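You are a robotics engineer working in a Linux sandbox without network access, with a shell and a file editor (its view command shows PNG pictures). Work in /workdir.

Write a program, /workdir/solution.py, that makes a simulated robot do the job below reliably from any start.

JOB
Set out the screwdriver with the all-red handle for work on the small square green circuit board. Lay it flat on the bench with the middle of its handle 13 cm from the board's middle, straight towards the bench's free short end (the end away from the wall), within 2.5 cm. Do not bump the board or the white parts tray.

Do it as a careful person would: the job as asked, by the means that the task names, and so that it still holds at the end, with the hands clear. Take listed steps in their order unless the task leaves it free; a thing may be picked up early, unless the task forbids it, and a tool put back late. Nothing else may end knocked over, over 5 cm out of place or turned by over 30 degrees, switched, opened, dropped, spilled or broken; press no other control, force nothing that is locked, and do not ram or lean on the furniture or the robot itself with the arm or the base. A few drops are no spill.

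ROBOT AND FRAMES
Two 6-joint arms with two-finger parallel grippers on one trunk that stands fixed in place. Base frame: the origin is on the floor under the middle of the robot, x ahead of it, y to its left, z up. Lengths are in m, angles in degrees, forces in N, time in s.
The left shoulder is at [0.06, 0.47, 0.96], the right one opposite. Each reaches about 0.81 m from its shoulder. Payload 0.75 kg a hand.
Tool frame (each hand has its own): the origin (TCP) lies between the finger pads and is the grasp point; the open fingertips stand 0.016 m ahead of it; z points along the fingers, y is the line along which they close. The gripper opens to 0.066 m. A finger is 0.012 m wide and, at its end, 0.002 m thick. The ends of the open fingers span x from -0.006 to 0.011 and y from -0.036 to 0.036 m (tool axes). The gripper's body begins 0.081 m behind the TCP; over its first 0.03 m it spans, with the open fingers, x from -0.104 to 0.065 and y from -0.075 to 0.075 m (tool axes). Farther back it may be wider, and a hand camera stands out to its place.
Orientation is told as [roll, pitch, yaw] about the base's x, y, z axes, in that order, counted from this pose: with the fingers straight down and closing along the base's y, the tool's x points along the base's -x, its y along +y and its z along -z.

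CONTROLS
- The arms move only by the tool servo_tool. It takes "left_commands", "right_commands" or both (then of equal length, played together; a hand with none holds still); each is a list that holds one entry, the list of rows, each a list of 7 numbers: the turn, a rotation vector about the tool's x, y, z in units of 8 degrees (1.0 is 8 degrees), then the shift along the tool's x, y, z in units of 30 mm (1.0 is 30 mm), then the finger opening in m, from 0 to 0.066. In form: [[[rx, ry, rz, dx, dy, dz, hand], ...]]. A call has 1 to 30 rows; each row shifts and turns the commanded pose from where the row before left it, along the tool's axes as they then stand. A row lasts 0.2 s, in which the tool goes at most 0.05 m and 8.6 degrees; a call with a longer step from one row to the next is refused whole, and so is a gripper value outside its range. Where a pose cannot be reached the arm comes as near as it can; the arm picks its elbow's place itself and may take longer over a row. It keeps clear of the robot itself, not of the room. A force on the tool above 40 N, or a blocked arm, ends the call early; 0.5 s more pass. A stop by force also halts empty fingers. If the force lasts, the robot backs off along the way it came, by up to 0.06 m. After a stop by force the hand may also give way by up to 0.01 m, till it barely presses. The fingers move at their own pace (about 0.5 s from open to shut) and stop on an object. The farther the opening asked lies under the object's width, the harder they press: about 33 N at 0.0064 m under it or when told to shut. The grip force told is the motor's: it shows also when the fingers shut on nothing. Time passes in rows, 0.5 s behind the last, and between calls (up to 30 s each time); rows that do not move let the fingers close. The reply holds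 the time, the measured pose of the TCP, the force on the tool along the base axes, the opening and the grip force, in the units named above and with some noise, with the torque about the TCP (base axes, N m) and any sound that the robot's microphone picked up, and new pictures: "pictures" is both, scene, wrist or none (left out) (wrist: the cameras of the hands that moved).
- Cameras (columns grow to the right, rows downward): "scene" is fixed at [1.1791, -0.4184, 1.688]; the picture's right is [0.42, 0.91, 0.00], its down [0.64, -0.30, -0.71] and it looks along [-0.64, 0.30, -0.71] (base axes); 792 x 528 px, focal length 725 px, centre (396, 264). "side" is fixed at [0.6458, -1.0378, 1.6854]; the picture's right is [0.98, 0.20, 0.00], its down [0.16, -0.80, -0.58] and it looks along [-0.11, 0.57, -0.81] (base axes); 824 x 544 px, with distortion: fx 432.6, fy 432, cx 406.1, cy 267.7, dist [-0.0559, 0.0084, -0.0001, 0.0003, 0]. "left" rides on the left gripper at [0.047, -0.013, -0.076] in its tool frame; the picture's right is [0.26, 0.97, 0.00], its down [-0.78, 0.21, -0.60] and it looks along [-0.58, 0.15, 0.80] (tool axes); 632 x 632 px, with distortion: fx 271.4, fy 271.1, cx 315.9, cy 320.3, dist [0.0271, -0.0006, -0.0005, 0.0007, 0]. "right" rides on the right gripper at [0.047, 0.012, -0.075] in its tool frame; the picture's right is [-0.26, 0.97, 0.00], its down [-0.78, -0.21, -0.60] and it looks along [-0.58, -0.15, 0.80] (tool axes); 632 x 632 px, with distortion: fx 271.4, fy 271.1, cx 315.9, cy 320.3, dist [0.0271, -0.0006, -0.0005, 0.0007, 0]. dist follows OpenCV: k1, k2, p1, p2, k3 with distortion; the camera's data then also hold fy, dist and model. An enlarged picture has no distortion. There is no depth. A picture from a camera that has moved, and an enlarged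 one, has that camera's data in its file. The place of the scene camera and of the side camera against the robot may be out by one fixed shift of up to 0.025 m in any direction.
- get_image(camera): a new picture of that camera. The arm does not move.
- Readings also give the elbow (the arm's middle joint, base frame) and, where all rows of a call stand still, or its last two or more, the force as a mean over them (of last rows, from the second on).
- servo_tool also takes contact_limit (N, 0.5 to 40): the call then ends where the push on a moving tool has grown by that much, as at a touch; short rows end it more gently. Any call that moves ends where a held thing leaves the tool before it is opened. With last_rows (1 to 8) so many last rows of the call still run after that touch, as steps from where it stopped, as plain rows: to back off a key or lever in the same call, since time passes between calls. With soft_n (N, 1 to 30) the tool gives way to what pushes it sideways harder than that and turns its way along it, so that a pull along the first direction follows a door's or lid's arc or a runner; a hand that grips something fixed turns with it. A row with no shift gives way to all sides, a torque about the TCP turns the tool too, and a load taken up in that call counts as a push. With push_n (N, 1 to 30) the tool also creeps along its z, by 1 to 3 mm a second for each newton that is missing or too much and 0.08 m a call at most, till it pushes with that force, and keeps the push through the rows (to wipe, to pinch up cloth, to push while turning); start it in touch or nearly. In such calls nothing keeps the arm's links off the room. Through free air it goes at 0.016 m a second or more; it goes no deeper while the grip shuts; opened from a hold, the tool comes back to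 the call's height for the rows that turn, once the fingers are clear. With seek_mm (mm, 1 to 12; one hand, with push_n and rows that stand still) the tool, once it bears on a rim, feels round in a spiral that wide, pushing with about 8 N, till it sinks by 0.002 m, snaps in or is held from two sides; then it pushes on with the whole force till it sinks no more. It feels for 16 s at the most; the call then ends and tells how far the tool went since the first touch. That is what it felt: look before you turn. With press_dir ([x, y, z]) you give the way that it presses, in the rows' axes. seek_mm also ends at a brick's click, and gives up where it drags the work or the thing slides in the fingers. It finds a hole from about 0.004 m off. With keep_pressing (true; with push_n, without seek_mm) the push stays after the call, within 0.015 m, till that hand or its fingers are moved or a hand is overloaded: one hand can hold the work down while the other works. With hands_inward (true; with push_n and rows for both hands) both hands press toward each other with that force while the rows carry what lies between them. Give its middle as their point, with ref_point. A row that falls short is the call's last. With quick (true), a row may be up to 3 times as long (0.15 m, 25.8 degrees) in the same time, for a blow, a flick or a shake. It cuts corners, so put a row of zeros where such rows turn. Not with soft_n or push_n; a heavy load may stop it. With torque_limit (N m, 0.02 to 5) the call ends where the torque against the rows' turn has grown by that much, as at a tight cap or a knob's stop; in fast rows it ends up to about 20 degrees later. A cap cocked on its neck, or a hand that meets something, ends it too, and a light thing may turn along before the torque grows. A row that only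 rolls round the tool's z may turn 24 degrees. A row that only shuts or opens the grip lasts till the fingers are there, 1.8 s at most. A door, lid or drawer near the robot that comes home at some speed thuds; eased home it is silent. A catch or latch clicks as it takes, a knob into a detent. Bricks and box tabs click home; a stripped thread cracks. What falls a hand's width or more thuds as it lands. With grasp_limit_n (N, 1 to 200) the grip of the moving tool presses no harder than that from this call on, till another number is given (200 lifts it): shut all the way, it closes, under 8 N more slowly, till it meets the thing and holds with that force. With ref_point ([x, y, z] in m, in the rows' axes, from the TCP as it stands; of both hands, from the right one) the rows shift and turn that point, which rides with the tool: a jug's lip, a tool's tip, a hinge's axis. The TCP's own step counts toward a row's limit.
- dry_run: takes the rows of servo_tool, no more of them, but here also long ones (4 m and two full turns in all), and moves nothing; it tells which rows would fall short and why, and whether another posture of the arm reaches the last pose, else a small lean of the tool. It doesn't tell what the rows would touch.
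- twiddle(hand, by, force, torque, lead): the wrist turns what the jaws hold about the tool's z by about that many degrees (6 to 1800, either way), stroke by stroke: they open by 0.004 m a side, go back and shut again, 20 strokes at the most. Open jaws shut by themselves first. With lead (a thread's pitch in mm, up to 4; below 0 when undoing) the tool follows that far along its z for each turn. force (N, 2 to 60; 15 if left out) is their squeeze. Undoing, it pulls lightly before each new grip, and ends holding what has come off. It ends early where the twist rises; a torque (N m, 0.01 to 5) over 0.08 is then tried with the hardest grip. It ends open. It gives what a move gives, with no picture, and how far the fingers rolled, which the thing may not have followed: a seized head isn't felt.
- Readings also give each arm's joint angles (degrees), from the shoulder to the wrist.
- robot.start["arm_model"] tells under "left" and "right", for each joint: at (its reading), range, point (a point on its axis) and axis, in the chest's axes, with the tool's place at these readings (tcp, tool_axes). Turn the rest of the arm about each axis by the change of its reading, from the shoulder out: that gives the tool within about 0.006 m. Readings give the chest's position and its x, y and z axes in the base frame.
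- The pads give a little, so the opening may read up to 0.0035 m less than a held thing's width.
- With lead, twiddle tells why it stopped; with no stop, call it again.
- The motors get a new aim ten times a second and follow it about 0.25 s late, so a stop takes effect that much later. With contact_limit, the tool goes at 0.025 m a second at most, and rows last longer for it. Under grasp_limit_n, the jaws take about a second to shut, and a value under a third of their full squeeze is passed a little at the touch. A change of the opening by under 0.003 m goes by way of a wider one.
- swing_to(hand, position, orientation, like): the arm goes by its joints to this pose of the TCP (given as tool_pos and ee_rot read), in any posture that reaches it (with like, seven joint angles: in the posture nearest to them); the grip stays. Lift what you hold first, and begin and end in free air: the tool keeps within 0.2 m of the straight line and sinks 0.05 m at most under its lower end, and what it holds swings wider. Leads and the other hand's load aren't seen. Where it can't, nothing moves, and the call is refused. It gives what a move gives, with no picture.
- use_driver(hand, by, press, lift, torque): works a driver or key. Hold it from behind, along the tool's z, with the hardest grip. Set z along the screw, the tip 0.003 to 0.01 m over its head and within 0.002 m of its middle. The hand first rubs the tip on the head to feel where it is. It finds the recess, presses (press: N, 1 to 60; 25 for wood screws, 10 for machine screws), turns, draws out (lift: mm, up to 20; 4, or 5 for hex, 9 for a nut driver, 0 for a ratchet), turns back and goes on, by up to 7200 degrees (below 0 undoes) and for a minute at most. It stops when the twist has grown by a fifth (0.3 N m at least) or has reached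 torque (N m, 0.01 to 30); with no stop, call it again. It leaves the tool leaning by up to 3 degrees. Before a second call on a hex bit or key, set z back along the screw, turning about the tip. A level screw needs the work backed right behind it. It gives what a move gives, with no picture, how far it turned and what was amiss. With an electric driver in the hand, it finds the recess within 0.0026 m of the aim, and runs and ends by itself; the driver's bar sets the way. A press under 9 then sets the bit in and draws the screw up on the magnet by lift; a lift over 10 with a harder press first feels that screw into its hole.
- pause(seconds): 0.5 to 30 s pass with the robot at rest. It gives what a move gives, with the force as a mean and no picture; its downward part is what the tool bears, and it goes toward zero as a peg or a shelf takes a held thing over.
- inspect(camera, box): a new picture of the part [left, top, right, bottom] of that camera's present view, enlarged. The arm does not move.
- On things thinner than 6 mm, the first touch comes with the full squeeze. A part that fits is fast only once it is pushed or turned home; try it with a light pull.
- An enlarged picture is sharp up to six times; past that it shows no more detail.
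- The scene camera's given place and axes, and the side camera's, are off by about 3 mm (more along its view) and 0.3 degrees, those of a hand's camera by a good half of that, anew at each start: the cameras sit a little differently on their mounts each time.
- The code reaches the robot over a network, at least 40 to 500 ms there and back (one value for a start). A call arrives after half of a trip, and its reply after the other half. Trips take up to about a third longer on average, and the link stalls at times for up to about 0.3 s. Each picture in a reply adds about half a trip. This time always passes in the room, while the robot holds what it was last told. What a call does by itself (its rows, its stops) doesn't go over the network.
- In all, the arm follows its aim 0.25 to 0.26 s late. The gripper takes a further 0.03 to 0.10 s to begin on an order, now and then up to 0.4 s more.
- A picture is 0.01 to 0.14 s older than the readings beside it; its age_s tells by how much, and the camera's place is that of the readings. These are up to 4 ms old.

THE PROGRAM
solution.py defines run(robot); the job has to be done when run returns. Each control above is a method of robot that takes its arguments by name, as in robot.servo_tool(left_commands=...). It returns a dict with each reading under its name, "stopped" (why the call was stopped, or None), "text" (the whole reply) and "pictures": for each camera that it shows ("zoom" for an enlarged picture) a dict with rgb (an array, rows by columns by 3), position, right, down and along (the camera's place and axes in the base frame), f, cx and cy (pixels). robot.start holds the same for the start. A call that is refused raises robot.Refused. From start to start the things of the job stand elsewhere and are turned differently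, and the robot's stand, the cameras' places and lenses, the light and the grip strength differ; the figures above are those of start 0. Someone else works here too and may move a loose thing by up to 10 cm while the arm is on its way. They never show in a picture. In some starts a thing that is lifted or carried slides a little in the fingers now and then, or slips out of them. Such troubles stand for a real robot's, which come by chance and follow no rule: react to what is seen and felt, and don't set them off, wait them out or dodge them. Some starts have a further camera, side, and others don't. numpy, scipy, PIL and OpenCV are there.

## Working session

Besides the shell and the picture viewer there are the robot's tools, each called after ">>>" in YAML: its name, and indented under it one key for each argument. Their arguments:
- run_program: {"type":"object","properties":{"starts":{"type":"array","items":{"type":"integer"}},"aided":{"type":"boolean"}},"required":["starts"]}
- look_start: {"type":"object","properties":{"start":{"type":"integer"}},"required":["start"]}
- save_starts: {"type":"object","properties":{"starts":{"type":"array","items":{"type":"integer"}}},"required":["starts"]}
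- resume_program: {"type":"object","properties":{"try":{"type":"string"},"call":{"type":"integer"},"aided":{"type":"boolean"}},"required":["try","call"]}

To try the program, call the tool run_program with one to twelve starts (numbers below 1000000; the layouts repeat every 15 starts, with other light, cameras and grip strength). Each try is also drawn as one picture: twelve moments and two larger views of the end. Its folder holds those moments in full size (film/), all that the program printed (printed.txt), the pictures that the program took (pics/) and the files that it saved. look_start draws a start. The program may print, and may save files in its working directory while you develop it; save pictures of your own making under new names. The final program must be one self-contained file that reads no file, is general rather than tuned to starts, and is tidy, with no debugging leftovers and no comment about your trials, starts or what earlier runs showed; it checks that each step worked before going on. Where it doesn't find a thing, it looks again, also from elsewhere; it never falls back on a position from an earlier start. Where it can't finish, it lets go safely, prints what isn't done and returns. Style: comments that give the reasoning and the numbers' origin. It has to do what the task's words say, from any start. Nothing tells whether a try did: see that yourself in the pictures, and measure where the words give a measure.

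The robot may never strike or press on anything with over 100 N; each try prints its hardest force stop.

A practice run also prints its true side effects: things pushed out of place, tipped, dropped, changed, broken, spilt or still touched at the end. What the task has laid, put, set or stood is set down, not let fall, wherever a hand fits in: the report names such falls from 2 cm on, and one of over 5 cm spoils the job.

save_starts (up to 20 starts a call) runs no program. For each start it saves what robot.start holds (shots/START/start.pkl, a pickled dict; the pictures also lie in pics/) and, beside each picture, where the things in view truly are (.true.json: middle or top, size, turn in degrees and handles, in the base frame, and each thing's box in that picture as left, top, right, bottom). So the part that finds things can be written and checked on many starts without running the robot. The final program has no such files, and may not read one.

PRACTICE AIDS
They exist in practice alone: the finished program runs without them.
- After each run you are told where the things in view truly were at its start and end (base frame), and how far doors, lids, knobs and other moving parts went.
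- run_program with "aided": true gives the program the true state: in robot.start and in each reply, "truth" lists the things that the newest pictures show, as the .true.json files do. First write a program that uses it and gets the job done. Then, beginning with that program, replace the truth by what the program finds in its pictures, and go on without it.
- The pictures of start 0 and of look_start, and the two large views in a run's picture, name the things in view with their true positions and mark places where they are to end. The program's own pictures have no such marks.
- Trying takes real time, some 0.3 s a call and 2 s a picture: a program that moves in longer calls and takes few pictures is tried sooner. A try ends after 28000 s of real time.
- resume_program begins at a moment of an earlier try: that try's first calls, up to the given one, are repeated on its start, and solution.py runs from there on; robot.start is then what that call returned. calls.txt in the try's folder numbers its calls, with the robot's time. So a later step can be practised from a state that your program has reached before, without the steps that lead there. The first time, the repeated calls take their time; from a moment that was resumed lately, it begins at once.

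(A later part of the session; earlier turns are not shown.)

View /workdir/pics/m0.png

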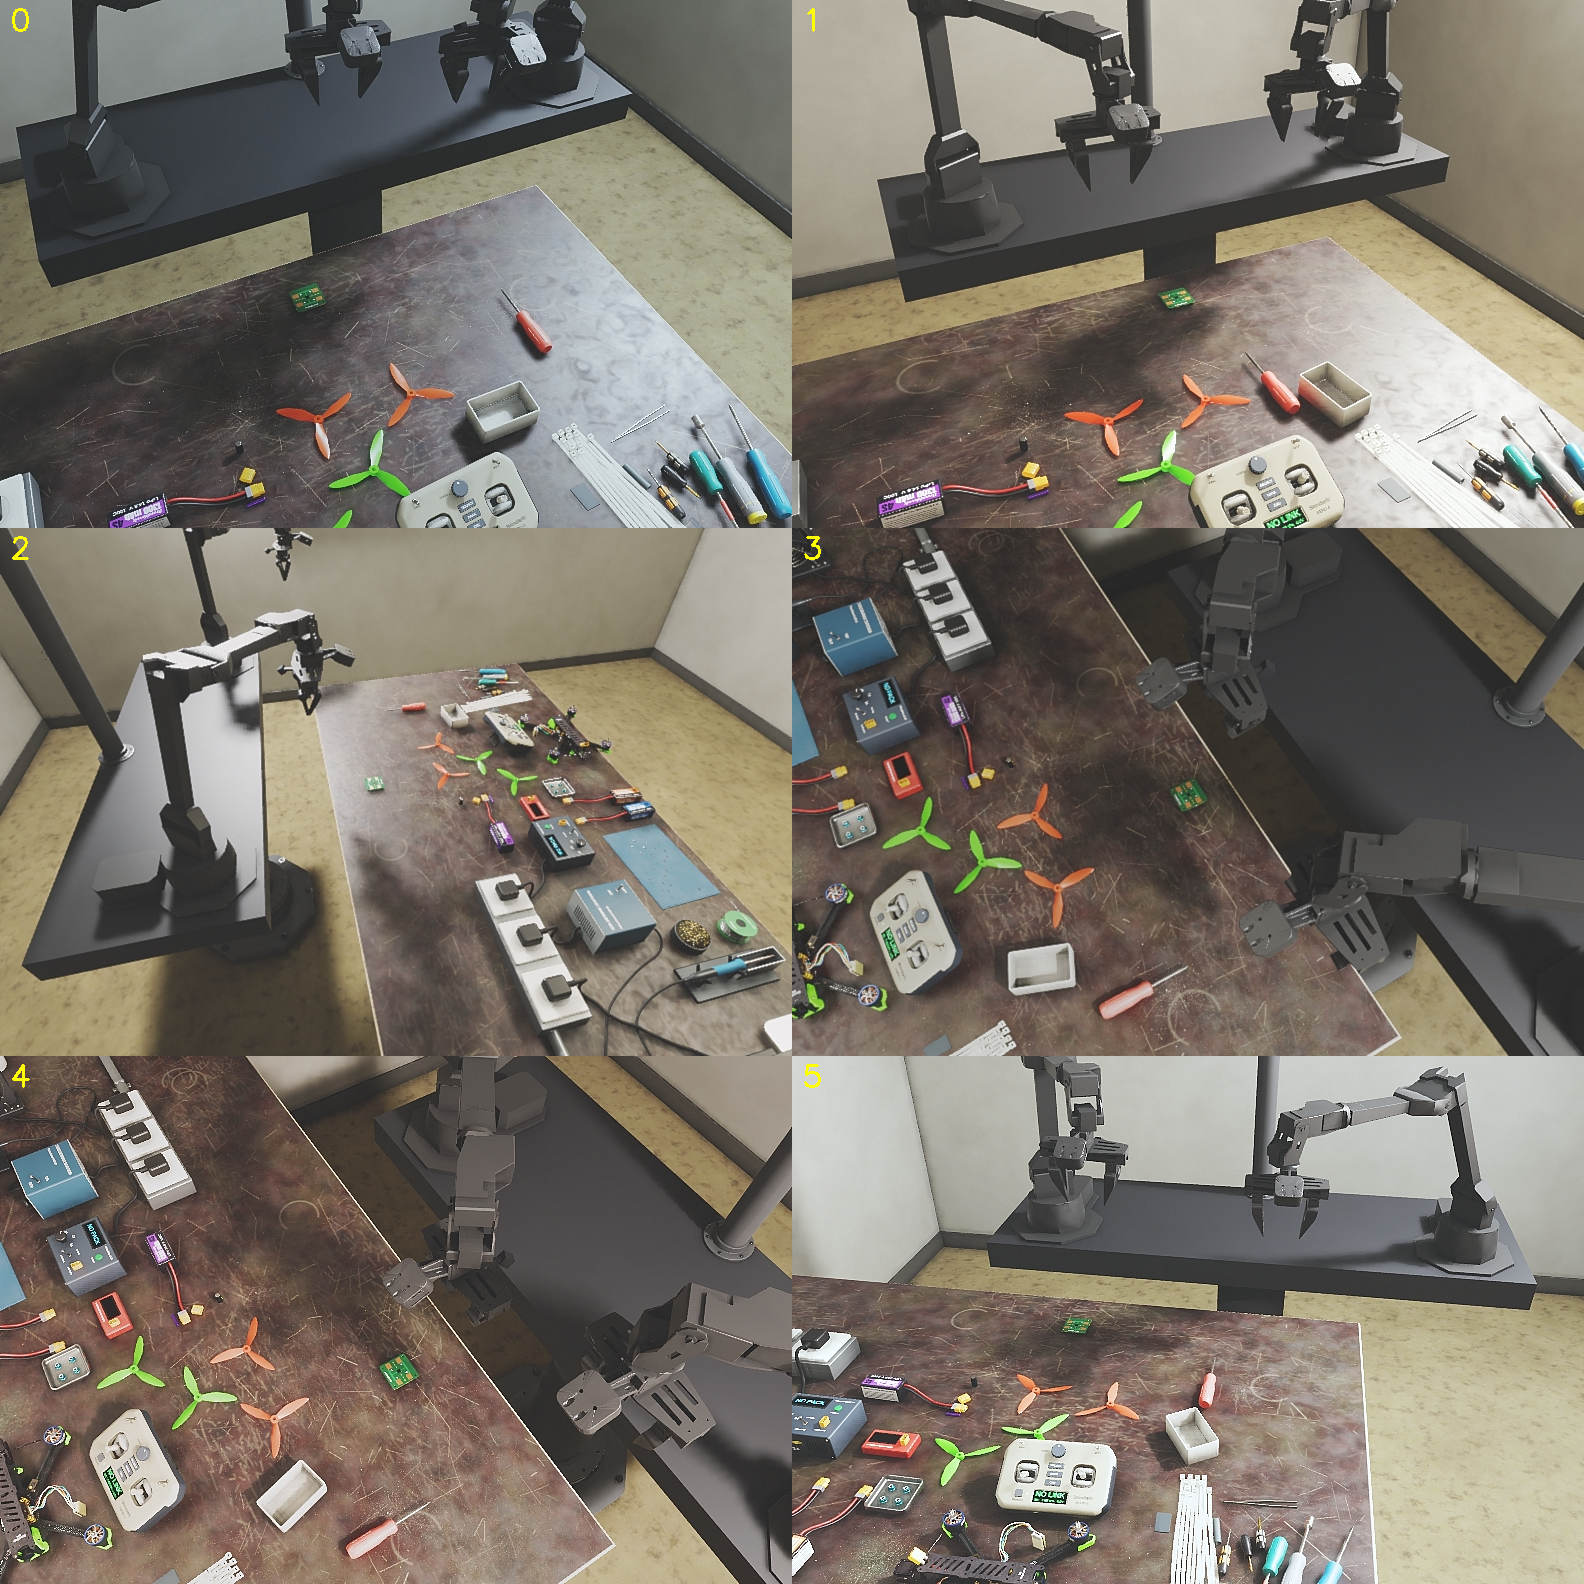

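View /workdir/pics/m6.png

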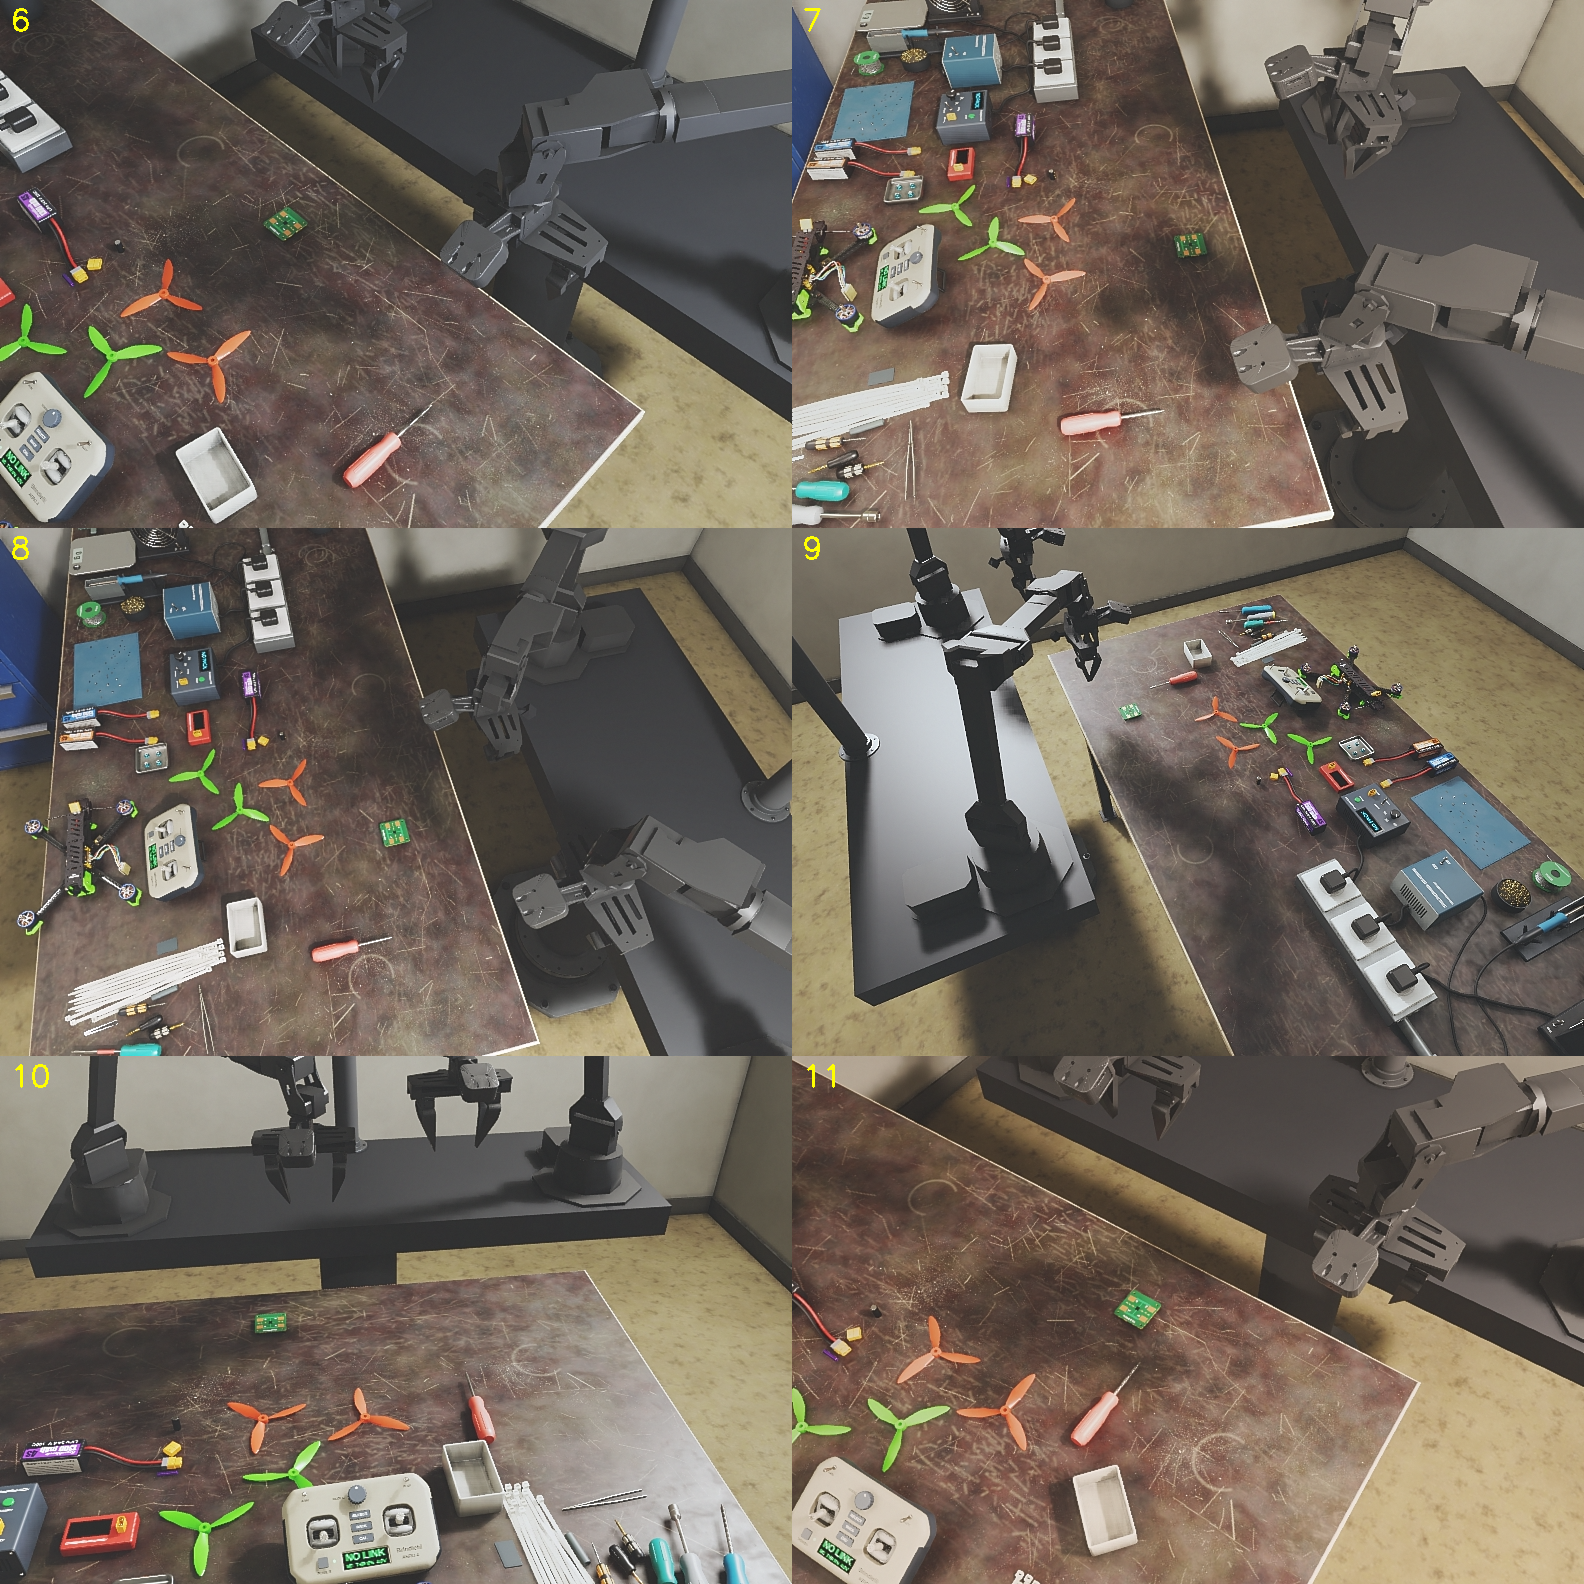

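View /workdir/pics/m12.png

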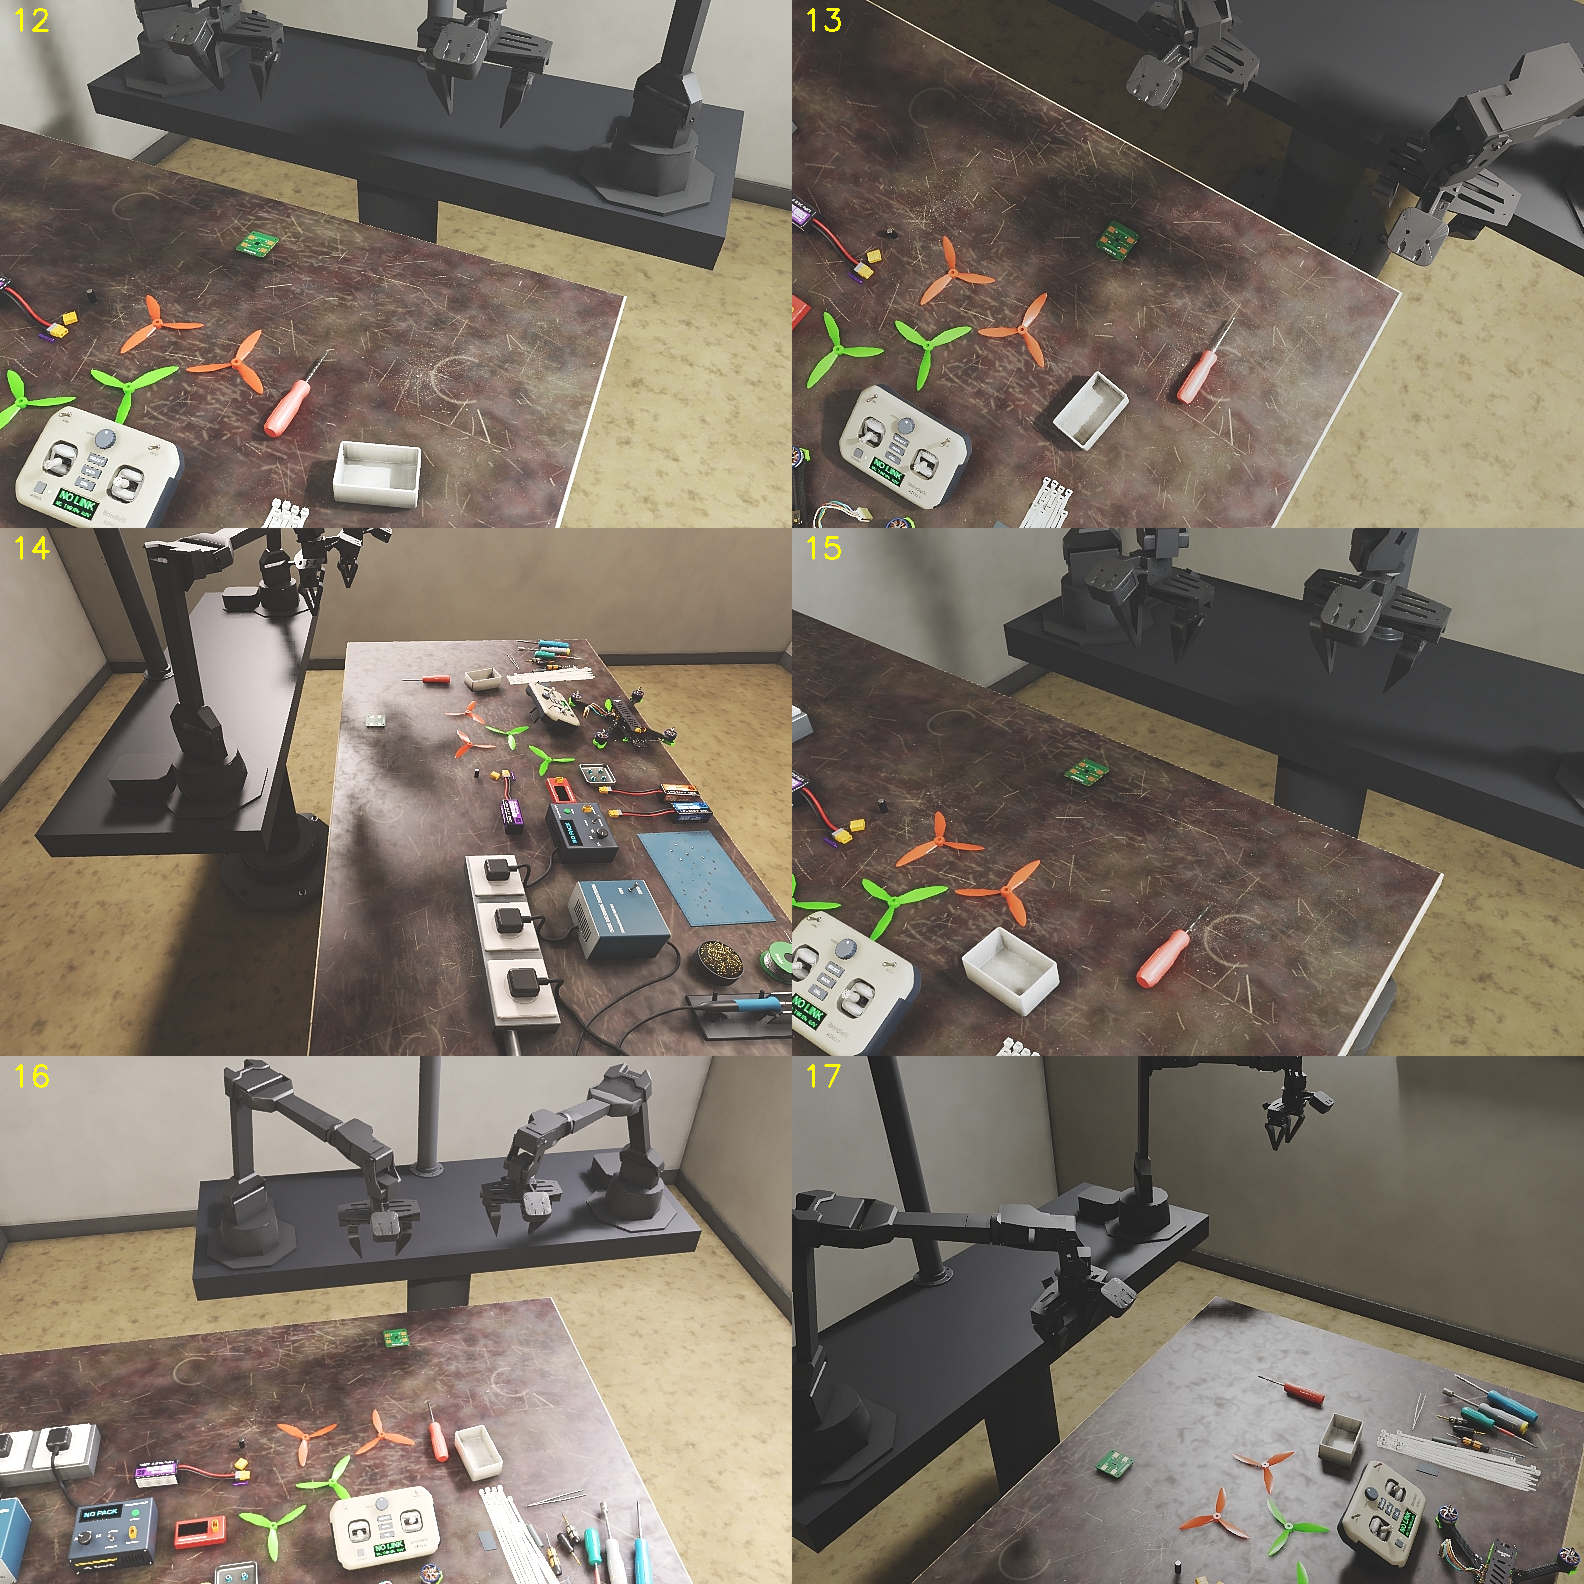

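```bash
cd /workdir; cat > solution.py <<'E'
import numpy as np, pickle
from scipy.spatial.transform import Rotation as Rot
R0=np.diag([-1.,1,-1])
def rmat(rpy): return Rot.from_euler('xyz',rpy,degrees=True).as_matrix()@R0
def proj(p,X):
    d=np.asarray(X)-p['position']; z=d@p['along']
    return np.array([p['cx']+p['f']*(d@p['right'])/z,p['cy']+p['f']*(d@p['down'])/z])
LOG=[]
def show(r,h,tag=''):
    print(tag,r['t'],r[h+'_tool_pos'],r[h+'_ee_rot'],'F',r[h+'_contact_force'],'w',r[h+'_gripper_width'],r[h+'_finger_force'],r[h+'_joint angles'],r['stopped'])
    LOG.append((tag,r))
def rows(p0,Ra,p1,Rb,w,step=.025,ang=6):
    rv=Rot.from_matrix(Ra.T@Rb).as_rotvec()
    n=int(max(1,np.ceil(np.linalg.norm(p1-p0)/step),np.ceil(np.degrees(np.linalg.norm(rv))/ang)))
    out=[];R=Ra
    for i in range(n):
        out.append([*(np.degrees(rv)/n/8),*(R.T@(p1-p0)/n/.03),w]); R=R@Rot.from_rotvec(rv/n).as_matrix()
    return [[float(x) for x in o] for o in out]
def run(robot):
    s=robot.start; T={t['name']:t for t in s['truth']} if isinstance(s['truth'],list) else s['truth']
    print(T)
    c=np.array(T['red screwdriver']['centre']); b=np.array(T['power board']['centre'])
    for X in (c,b):
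        u=proj(s['pictures']['scene'],X)
        r=robot.inspect(camera='scene',box=[int(u[0]-66),int(u[1]-44),int(u[0]+66),int(u[1]+44)])
        print({k:(v.shape if k=='rgb' else v) for k,v in r['pictures']['zoom'].items()}); print(r['text']); LOG.append(('zoom',r))
    h='left'; r=s
    def go(p,rpy,w=.066,pics='none',**k):
        nonlocal r
        r=robot.servo_tool(**{h+'_commands':[rows(np.array(r[h+'_tool_pos']),rmat(r[h+'_ee_rot']),np.array(p),rmat(rpy),w,k.pop('step',.025))]},pictures=pics,**k)
        show(r,h,f'go {np.round(p,4)} {rpy}')
    def still(pics='none'):
        nonlocal r
        r=robot.servo_tool(**{h+'_commands':[[[0,0,0,0,0,0,.066]]*2]},pictures=pics); show(r,h,'still')
    g=c+[.015,0,0]
    go(g+[-.06,0,.14],[0,-40,0]); still(); still();still('both'); print(r['text'])
    go(g+[-.06,0,.14],[0,-40,0]); still()
    go(g+[-.04,0,.08],[0,-40,0]); still('wrist')
    go(g+[-.04,.04,.08],[0,-40,0]); still('wrist')
    go(g+[-.04,0,.08],[0,-40,0]); still('wrist')
    go(g+[-.0,0,.045],[0,-40,0]); still('both')
    for i in range(6):
        p=np.array(r[h+'_tool_pos'])
        go([g[0],g[1],p[2]-.008],r[h+'_ee_rot'],step=.004,contact_limit=6,pics='wrist')
    go(g+[-.04,0,.08],[0,-40,0]); still('wrist')
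    pickle.dump(LOG,open('log.pkl','wb'))
E
```

```text
(no output)
```

>>> run_program:
  starts: [0]
  aided: true

```text
start 0: the program ran to its end; ended at 32 s after 24 calls; force stops 0; side effects: none; picture: runs/002_start0/film.png
truly, at the start (base frame, m): red screwdriver middle [0.586, 0.08, 0.792], turned -180.0 degrees; bare bench edge top [0.425, -0.33, 0.78], turned 90.0 degrees; power board middle [0.396, -0.219, 0.784], turned 90.0 degrees; white parts tray middle [0.728, -0.045, 0.797], turned 179.0 degrees
truly, at the end (base frame, m): red screwdriver middle [0.586, 0.08, 0.792], turned -180.0 degrees; bare bench edge top [0.425, -0.33, 0.78], turned 90.0 degrees; power board middle [0.396, -0.219, 0.784], turned 90.0 degrees; white parts tray middle [0.728, -0.045, 0.797], turned 179.0 degrees; orange left-turning propeller middle [0.626, -0.15, 0.783], turned -171.0 degrees; steel tweezers middle [0.822, 0.129, 0.782], turned 96.0 degrees; 250 mm cable tie middle [0.907, 0.056, 0.783], turned 6.0 degrees; 200 mm cable tie middle [0.906, 0.068, 0.784], turned 9.0 degrees; grey shrink tube middle [0.886, 0.073, 0.784], turned 11.0 degrees; 250 mm cable tie middle [0.909, 0.044, 0.783], turned 6.0 degrees; 250 mm cable tie middle [0.908, 0.031, 0.783], turned 6.0 degrees; 200 mm cable tie middle [0.911, 0.04, 0.784], turned 6.0 degrees; 200 mm cable tie middle [0.909, 0.027, 0.784], turned 6.0 degrees; 250 mm cable tie middle [0.91, 0.02, 0.783], turned 5.0 degrees; rubber battery pad middle [0.88, -0.006, 0.781], turned 90.0 degrees; striped hex driver middle [0.881, 0.134, 0.787], turned -172.0 degrees
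.9, -0.7] F [16.5, -16.5, -5.6] w 0.066 0.1 [43.4, 42.6, 0.0, 74.1, -41.8, 41.9, 69.8] None
go [0.561 0.08  0.872] [0, -40, 0] 15.9 [0.5626, 0.0827, 0.8941] [-1.6, -41.4, 1.1] F [-15.6, 17.6, 0.4] w 0.066 0.1 [46.0, 43.2, 0.0, 65.0, -39.5, 47.0, 67.6] None
still 17.1 [0.5629, 0.0812, 0.8948] [-1.9, -41.3, 1.3] F [-16.2, 18.9, -0.2] w 0.066 0.1 [46.1, 43.4, 0.0, 64.5, -39.1, 47.3, 67.4] None
go [0.601 0.08  0.837] [0, -40, 0] 18.6 [0.5991, 0.0785, 0.8374] [0.0, -39.9, 0.0] F [-19.9, 19.6, 2.6] w 0.066 0.1 [43.6, 55.6, 0.0, 51.7, -36.7, 47.8, 62.7] None
still 19.9 [0.5996, 0.0783, 0.8373] [0.0, -40.0, 0.0] F [-19.7, 18.9, 2.1] w 0.066 0.2 [43.6, 55.8, 0.0, 51.5, -36.7, 47.8, 62.7] None
go [0.601  0.08   0.8293] [0.0, -40.0, 0.0] 21.6 [0.601, 0.0795, 0.8298] [0.2, -39.7, -0.1] F [-16.0, 13.6, 4.5] w 0.066 0.0 [43.4, 56.6, 0.0, 51.1, -36.7, 47.5, 62.6] None
go [0.601  0.08   0.8218] [0.2, -39.7, -0.1] 23.1 [0.6022, 0.0794, 0.8243] [0.1, -39.9, -0.1] F [-9.8, 9.2, 4.6] w 0.066 0.0 [43.3, 57.3, 0.0, 51.1, -37.2, 46.8, 63.2] None
go [0.601  0.08   0.8163] [0.1, -39.9, -0.1] 24.7 [0.6024, 0.079, 0.8211] [-0.2, -40.0, 0.1] F [0.4, -1.4, -2.1] w 0.066 0.0 [43.3, 57.6, 0.0, 51.1, -37.3, 46.4, 63.6] stopped in row 3 (left hand): the force on the tool changed by as much as was asked; the commanded pose now lies on the row's line, as far along as the tool got
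go [0.601  0.08   0.8131] [-0.2, -40.0, 0.1] 25.9 [0.6018, 0.0804, 0.8212] [0.6, -39.7, -0.4] F [4.4, -4.5, 0.6] w 0.066 0.2 [43.3, 57.6, 0.0, 51.0, -37.2, 47.1, 63.1] stopped in row 2 (left hand): the force on the tool changed by as much as was asked; the commanded pose now lies on the row's line, as far along as the tool got
go [0.601  0.08   0.8132] [0.6, -39.7, -0.4] 27.5 [0.6035, 0.0793, 0.8224] [0.0, -40.2, 0.0] F [-2.3, 2.9, 4.5] w 0.066 0.1 [43.3, 57.6, 0.0, 51.0, -37.6, 46.5, 63.7] None
go [0.601  0.08   0.8144] [0.0, -40.2, 0.0] 28.8 [0.603, 0.0793, 0.8235] [0.5, -39.8, -0.3] F [-16.6, 16.4, 1.0] w 0.066 0.0 [43.3, 57.7, 0.0, 50.3, -36.9, 47.4, 62.7] stopped in row 2 (left hand): the force on the tool changed by as much as was asked; the commanded pose now lies on the row's line, as far along as the tool got
go [0.561 0.08  0.872] [0, -40, 0] 30.3 [0.5631, 0.0813, 0.8553] [1.3, -39.1, -0.8] F [19.5, -18.7, -4.7] w 0.066 0.1 [46.1, 48.1, 0.0, 62.6, -38.8, 47.6, 66.9] None
still 31.4 [0.5628, 0.0818, 0.855] [1.4, -39.0, -0.9] F [18.4, -18.2, -6.7] w 0.066 0.1 [46.1, 48.0, 0.0, 62.8, -38.8, 47.7, 66.9] None
```

```bash
cd /workdir; ls runs/002_start0 runs/002_start0/pics; cat runs/002_start0/printed.txt | cut -c1-600; cat runs/002_start0/calls.txt | cut -c1-150
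```

```text
runs/002_start0:
calls.txt
film
film.png
log.pkl
pics
printed.txt
solution.py

runs/002_start0/pics:
000_left.json
000_left.png
000_right.json
000_right.png
000_scene.json
000_scene.png
000_side.json
000_side.png
001_zoom.json
001_zoom.png
002_zoom.json
002_zoom.png
007_left.json
007_left.png
007_scene.json
007_scene.png
011_left.json
011_left.png
014_left.json
014_left.png
016_left.json
016_left.png
019_left.json
019_left.png
019_scene.json
019_scene.png
020_left.json
020_left.png
021_left.json
021_left.png
022_left.json
022_left.png
023_left.json
023_left.png
025_left.json
025_left.png
026_left.json
026_left.png
028_left.json
028_left.png
{'red screwdriver': {'name': 'red screwdriver', 'centre': [0.586, 0.08, 0.792], 'size': [0.139, 0.027, 0.023], 'yaw': -180.0, 'tilt': 0, 'foot_top_z': [0.78, 0.803]}, 'bare bench edge': {'name': 'bare bench edge', 'top': [0.425, -0.33, 0.78], 'size': [1.16, 0.25], 'yaw': 90.0}, 'power board': {'name': 'power board', 'centre': [0.396, -0.219, 0.784], 'size': [0.05, 0.05, 0.009], 'yaw': 90.0, 'tilt': 0, 'foot_top_z': [0.78, 0.789]}, 'white parts tray': {'name': 'white parts tray', 'centre': [0.728, -0.045, 0.797], 'size': [0.056, 0.09, 0.034], 'yaw': 179.0, 'tilt': 0, 'foot_top_z': [0.78, 0.814]
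{'position': array([ 1.1791, -0.4184,  1.688 ]), 'right': array([0.4235, 0.9059, 0.    ]), 'down': array([ 0.6421, -0.3002, -0.7054]), 'along': array([-0.639 ,  0.2987, -0.7088]), 'f': 4352.0, 'cx': -348.0, 'cy': -114.0, 'age_s': 0.117, 'rgb': (528, 792, 3)}
6.00 times; it has an f, cx and cy of its own
{'position': array([ 1.1791, -0.4184,  1.688 ]), 'right': array([0.4235, 0.9059, 0.    ]), 'down': array([ 0.6421, -0.3002, -0.7054]), 'along': array([-0.639 ,  0.2987, -0.7088]), 'f': 4352.0, 'cx': 948.0, 'cy': -6.0, 'age_s': 0.104, 'rgb': (528, 792, 3)}
6.00 times; it has an f, cx and cy of its own
go [0.541 0.08  0.932] [0, -40, 0] 3.6 [0.5357, 0.0801, 0.9312] [0.0, -39.3, -0.2] F [-15.8, 16.4, -1.2] w 0.066 0.0 [48.1, 38.2, 0.0, 66.0, -36.0, 53.1, 64.1] None
still 4.8 [0.5368, 0.0798, 0.9314] [0.0, -39.6, -0.3] F [-15.1, 15.9, -0.8] w 0.066 0.0 [48.1, 38.3, 0.0, 65.8, -36.2, 53.0, 64.2] None
still 5.9 [0.537, 0.0797, 0.9316] [0.0, -39.6, -0.3] F [-12.8, 13.0, 0.1] w 0.066 0.0 [48.1, 38.3, 0.0, 65.8, -36.2, 53.0, 64.2] None
still 7.1 [0.5372, 0.0796, 0.9317] [0.0, -39.6, -0.2] F [-12.1, 12.3, 0.4] w 0.066 0.2 [48.1, 38.3, 0.0, 65.7, -36.2, 53.0, 64.2] None
t: 7.1
left_tool_pos: [0.5372, 0.0796, 0.9317]
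left_ee_rot: [0.0, -39.6, -0.2]
left_contact_force: [-12.1, 12.3, 0.4]
left_mean force: [-12.01, 12.66, 0.52]
left_wrist_torque: [0.15, 0.18, 0.18]
left_gripper_width: 0.066
left_finger_force: 0.2
left_joint angles: [48.1, 38.3, 0.0, 65.7, -36.2, 53.0, 64.2]
left_elbow: [0.2155, 0.2977, 1.1581]
right_tool_pos: [0.2732, -0.098, 1.0782]
right_ee_rot: [-0.7, 0.4, 0.0]
right_contact_force: [-1.7, -2.0, -2.2]
right_mean force: [-1.42, -1.92, -1.8]
right_wrist_torque: [0.22, -0.19, 0.0]
right_gripper_width: 0.0659
right_finger_force: 0.0
right_joint angles: [60.2, 14.9, 0.0, 66.8, 0.1, 99.1, 60.1]
right_elbow: [0.1288, -0.3514, 1.2343]
left joints allow a turn about the tool's z of: [240.0, -110.0]
chest position: [0.0002, -0.0, 0.9598]
chest axes: [[1.0, 0.0, 0.0], [0.0, 1.0, 0.0], [0.0, 0.0, 1.0]]
go [0.541 0.08  0.932] [0, -40, 0] 8.5 [0.5412, 0.0794, 0.9334] [-0.4, -40.1, 0.2] F [-13.3, 14.0, 0.0] w 0.066 0.0 [47.9, 38.7, 0.0, 64.9, -36.5, 53.0, 64.3] None
still 9.7 [0.5418, 0.0797, 0.9338] [-0.2, -40.3, 0.1] F [-9.0, 10.0, 1.6] w 0.066 0.0 [47.9, 38.7, 0.0, 64.9, -36.7, 53.0, 64.3] None
go [0.561 0.08  0.872] [0, -40, 0] 11.0 [0.5616, 0.0807, 0.8722] [0.1, -39.6, -0.1] F [-16.3, 16.8, 2.0] w 0.066 0.1 [46.1, 46.0, 0.0, 63.4, -38.4, 47.8, 66.6] None
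still 12.2 [0.5623, 0.0801, 0.8714] [0.0, -39.7, -0.1] F [-15.0, 15.2, 2.6] w 0.066 0.1 [46.1, 46.2, 0.0, 63.2, -38.4, 47.7, 66.7] None
go [0.561 0.12  0.872] [0, -40, 0] 13.4 [0.5596, 0.1198, 0.8502] [1.6, -38.9, -0.7] F [16.7, -17.1, -5.3] w 0.066 0.2 [43.4, 42.7, 0.0, 73.9, -41.8, 42.0, 69.8] None
still 14.6 [0.5596, 0.1205, 0.8508] [1.6, -38.9, -0.7] F [16.5, -16.5, -5.6] w 0.066 0.1 [43.4, 42.6, 0.0, 74.1, -41.8, 41.9, 69.8] None
go [0.561 0.08  0.872] [0, -40, 0] 15.9 [0.5626, 0.0827, 0.8941] [-1.6, -41.4, 1.1] F [-15.6, 17.6, 0.4] w 0.066 0.1 [46.0, 43.2, 0.0, 65.0, -39.5, 47.0, 67.6] None
still 17.1 [0.5629, 0.0812, 0.8948] [-1.9, -41.3, 1.3] F [-16.2, 18.9, -0.2] w 0.066 0.1 [46.1, 43.4, 0.0, 64.5, -39.1, 47.3, 67.4] None
go [0.601 0.08  0.837] [0, -40, 0] 18.6 [0.5991, 0.0785, 0.8374] [0.0, -39.9, 0.0] F [-19.9, 19.6, 2.6] w 0.066 0.1 [43.6, 55.6, 0.0, 51.7, -36.7, 47.8, 62.7] None
still 19.9 [0.5996, 0.0783, 0.8373] [0.0, -40.0, 0.0] F [-19.7, 18.9, 2.1] w 0.066 0.2 [43.6, 55.8, 0.0, 51.5, -36.7, 47.8, 62.7] None
go [0.601  0.08   0.8293] [0.0, -40.0, 0.0] 21.6 [0.601, 0.0795, 0.8298] [0.2, -39.7, -0.1] F [-16.0, 13.6, 4.5] w 0.066 0.0 [43.4, 56.6, 0.0, 51.1, -36.7, 47.5, 62.6] None
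go [0.601  0.08   0.8218] [0.2, -39.7, -0.1] 23.1 [0.6022, 0.0794, 0.8243] [0.1, -39.9, -0.1] F [-9.8, 9.2, 4.6] w 0.066 0.0 [43.3, 57.3, 0.0, 51.1, -37.2, 46.8, 63.2] None
go [0.601  0.08   0.8163] [0.1, -39.9, -0.1] 24.7 [0.6024, 0.079, 0.8211] [-0.2, -40.0, 0.1] F [0.4, -1.4, -2.1] w 0.066 0.0 [43.3, 57.6, 0.0, 51.1, -37.3, 46.4, 63.6] stopped in row 3 (left hand): the force on the tool changed by as much as was asked; the commanded pose now lies on the row's line, as far along as the tool got
go [0.601  0.08   0.8131] [-0.2, -40.0, 0.1] 25.9 [0.6018, 0.0804, 0.8212] [0.6, -39.7, -0.4] F [4.4, -4.5, 0.6] w 0.066 0.2 [43.3, 57.6, 0.0, 51.0, -37.2, 47.1, 63.1] stopped in row 2 (left hand): the force on the tool changed by as much as was asked; the commanded pose now lies on the row's line, as far along as the tool got
go [0.601  0.08   0.8132] [0.6, -39.7, -0.4] 27.5 [0.6035, 0.0793, 0.8224] [0.0, -40.2, 0.0] F [-2.3, 2.9, 4.5] w 0.066 0.1 [43.3, 57.6, 0.0, 51.0, -37.6, 46.5, 63.7] None
go [0.601  0.08   0.8144] [0.0, -40.2, 0.0] 28.8 [0.603, 0.0793, 0.8235] [0.5, -39.8, -0.3] F [-16.6, 16.4, 1.0] w 0.066 0.0 [43.3, 57.7, 0.0, 50.3, -36.9, 47.4, 62.7] stopped in row 2 (left hand): the force on the tool changed by as much as was asked; the commanded pose now lies on the row's line, as far along as the tool got
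go [0.561 0.08  0.872] [0, -40, 0] 30.3 [0.5631, 0.0813, 0.8553] [1.3, -39.1, -0.8] F [19.5, -18.7, -4.7] w 0.066 0.1 [46.1, 48.1, 0.0, 62.6, -38.8, 47.6, 66.9] None
still 31.4 [0.5628, 0.0818, 0.855] [1.4, -39.0, -0.9] F [18.4, -18.2, -6.7] w 0.066 0.1 [46.1, 48.0, 0.0, 62.8, -38.8, 47.7, 66.9] None
1 0.3 s inspect
2 0.7 s inspect
3 3.6 s servo_tool
4 4.8 s servo_tool
5 5.9 s servo_tool
6 7.1 s servo_tool
7 8.5 s servo_tool
8 9.7 s servo_tool
9 11.0 s servo_tool
10 12.2 s servo_tool
11 13.4 s servo_tool
12 14.6 s servo_tool
13 15.9 s servo_tool
14 17.1 s servo_tool
15 18.6 s servo_tool
16 19.9 s servo_tool
17 21.6 s servo_tool
18 23.1 s servo_tool
19 24.7 s servo_tool
20 25.9 s servo_tool
21 27.5 s servo_tool
22 28.8 s servo_tool
23 30.3 s servo_tool
24 31.4 s servo_tool
```

View /workdir/runs/002_start0/film.png

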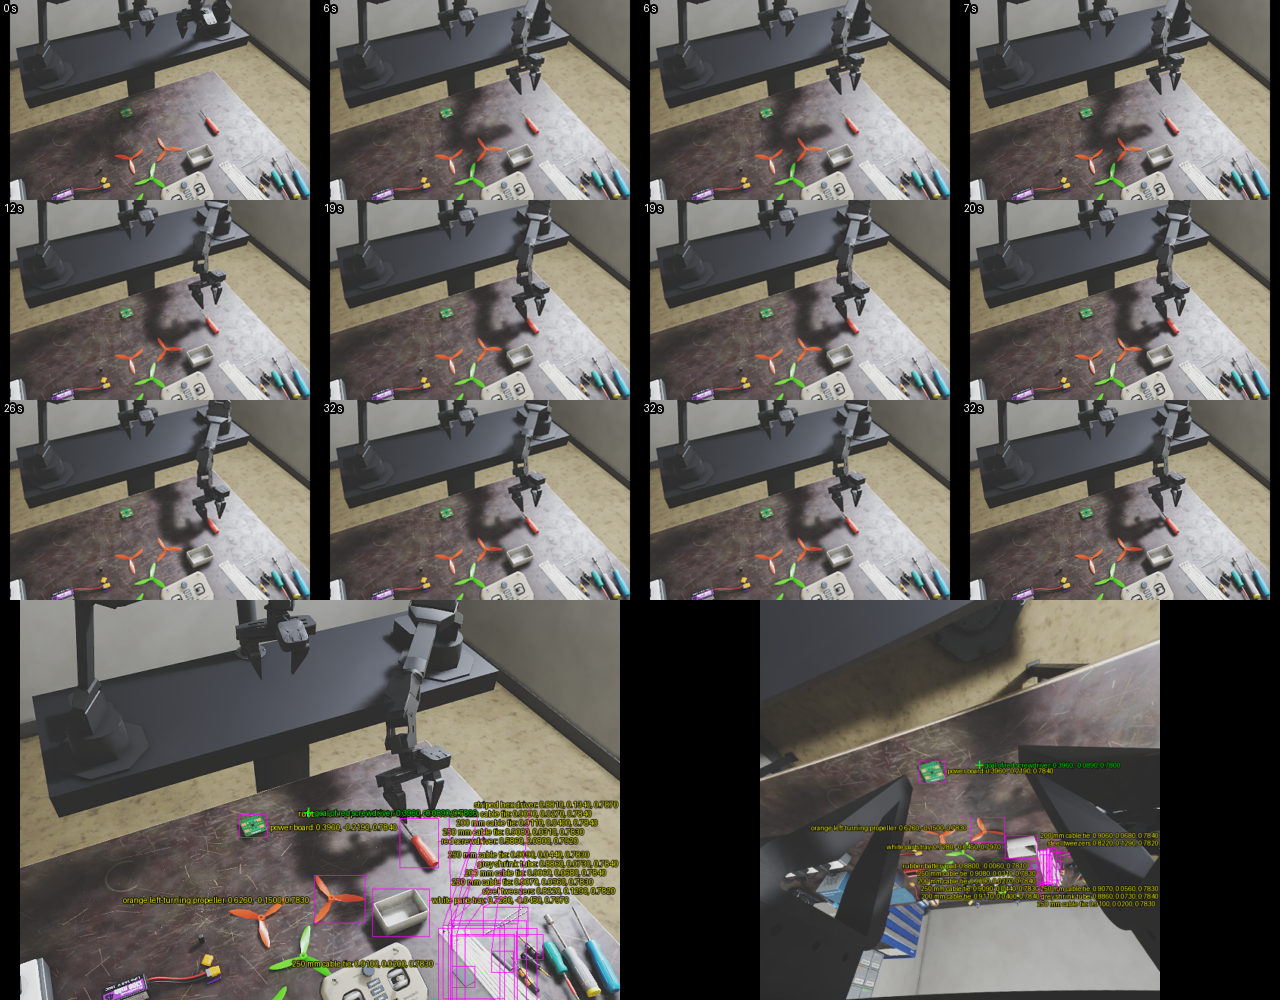

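```bash
cd /workdir; cat > mont.py <<'E'
import sys,cv2,numpy as np
def mont(files,out,cols=3,w=520):
    ims=[]
    for f in files:
        im=cv2.imread(f) if isinstance(f,str) else f
        im=cv2.resize(im,(w,int(im.shape[0]*w/im.shape[1])),interpolation=cv2.INTER_AREA)
        if isinstance(f,str): cv2.putText(im,'/'.join(f.split('/')[1::2]),(5,15),0,.5,(0,255,255),1)
        ims.append(im)
    rows=[]
    for k in range(0,len(ims),cols):
        b=ims[k:k+cols]; H=max(i.shape[0] for i in b)
        b=[np.pad(i,((0,H-i.shape[0]),(0,0),(0,0))) for i in b]
        while len(b)<cols:b.append(b[0]*0)
        rows.append(np.hstack(b))
    cv2.imwrite(out,np.vstack(rows))
if __name__=='__main__': mont(sys.argv[4:],sys.argv[1],int(sys.argv[2]),int(sys.argv[3]))
E
P=runs/002_start0/pics; python3 mont.py pics/a.png 3 520 $P/001_zoom.png $P/002_zoom.png $P/019_scene.png $P/007_left.png $P/011_left.png $P/026_left.png
```

```text
(no output)
```

View /workdir/pics/a.png

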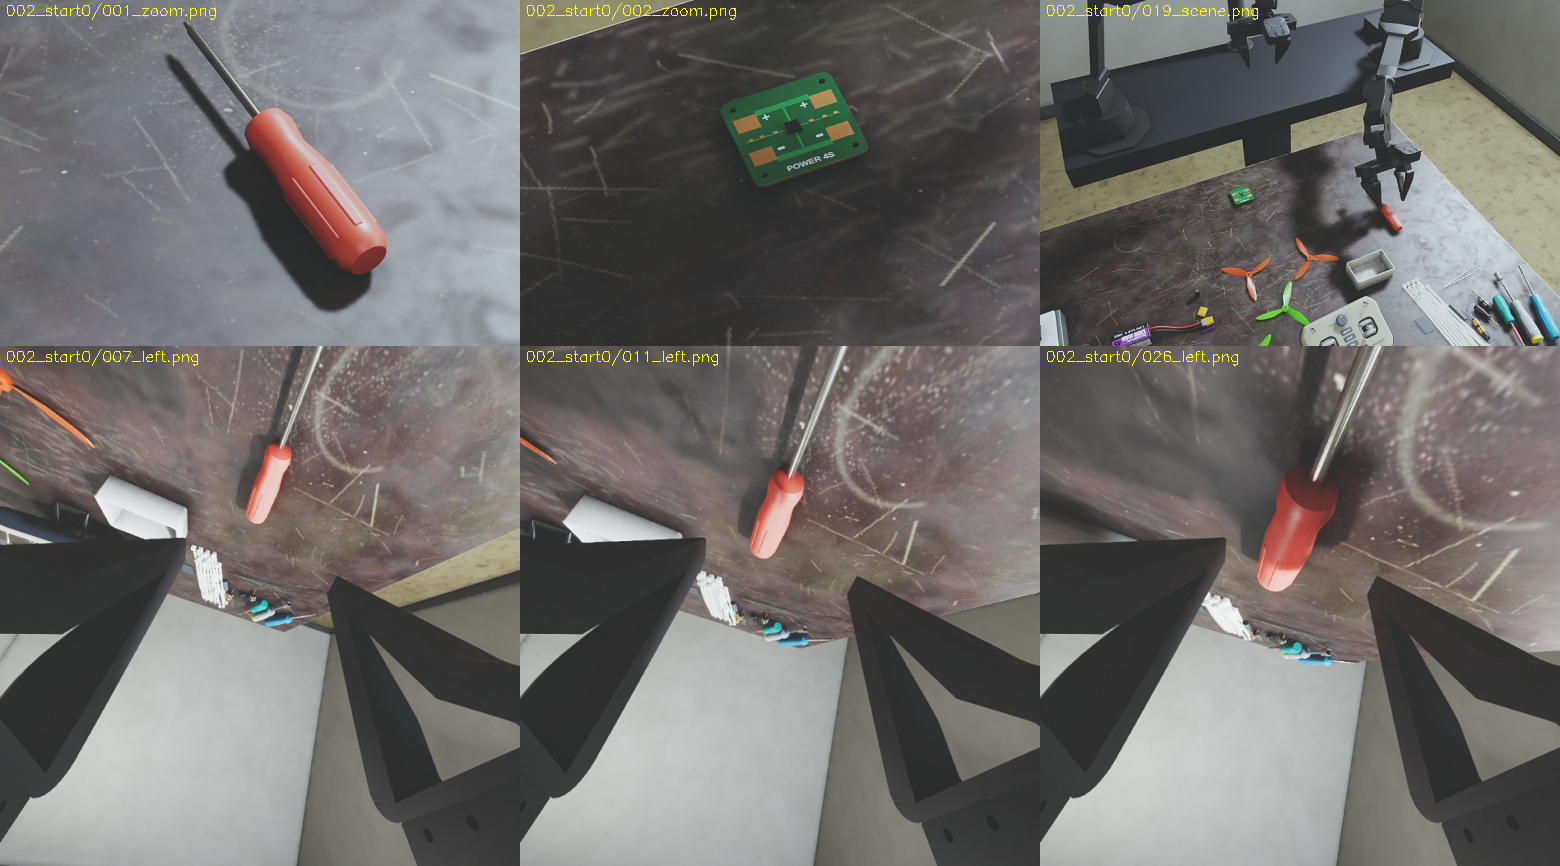

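```bash
cd /workdir; cp solution.py exp1.py; cat > solution.py <<'E'
import numpy as np, pickle, cv2
def proj(p,X):
    d=np.asarray(X)-p['position']; z=d@p['along']
    x,y=d@p['right']/z,d@p['down']/z
    if 'dist' in p:
        r2=x*x+y*y;k=1+p['dist'][0]*r2+p['dist'][1]*r2*r2;x*=k;y*=k
    return np.array([p['cx']+p['f']*x,p['cy']+p['f']*y]),z
def run(robot):
    s=robot.start; T={t['name']:t for t in s['truth']}
    out={'truth':T,'start':s,'zoom':{}}
    for cam in ('scene','side'):
        if cam not in s['pictures']: continue
        p=s['pictures'][cam]; H,W=p['rgb'].shape[:2]
        for n in ('red screwdriver','power board'):
            u,z=proj(p,T[n]['centre']); w=max(66,p['f']*.12/z); h=w*H/W
            box=[int(max(0,u[0]-w)),int(max(0,u[1]-h)),int(min(W,u[0]+w)),int(min(H,u[1]+h))]
            try: out['zoom'][cam,n]=robot.inspect(camera=cam,box=box)['pictures']['zoom']
            except robot.Refused as e: print(e)
    pickle.dump(out,open('z.pkl','wb'))
E
```

```text
(no output)
```

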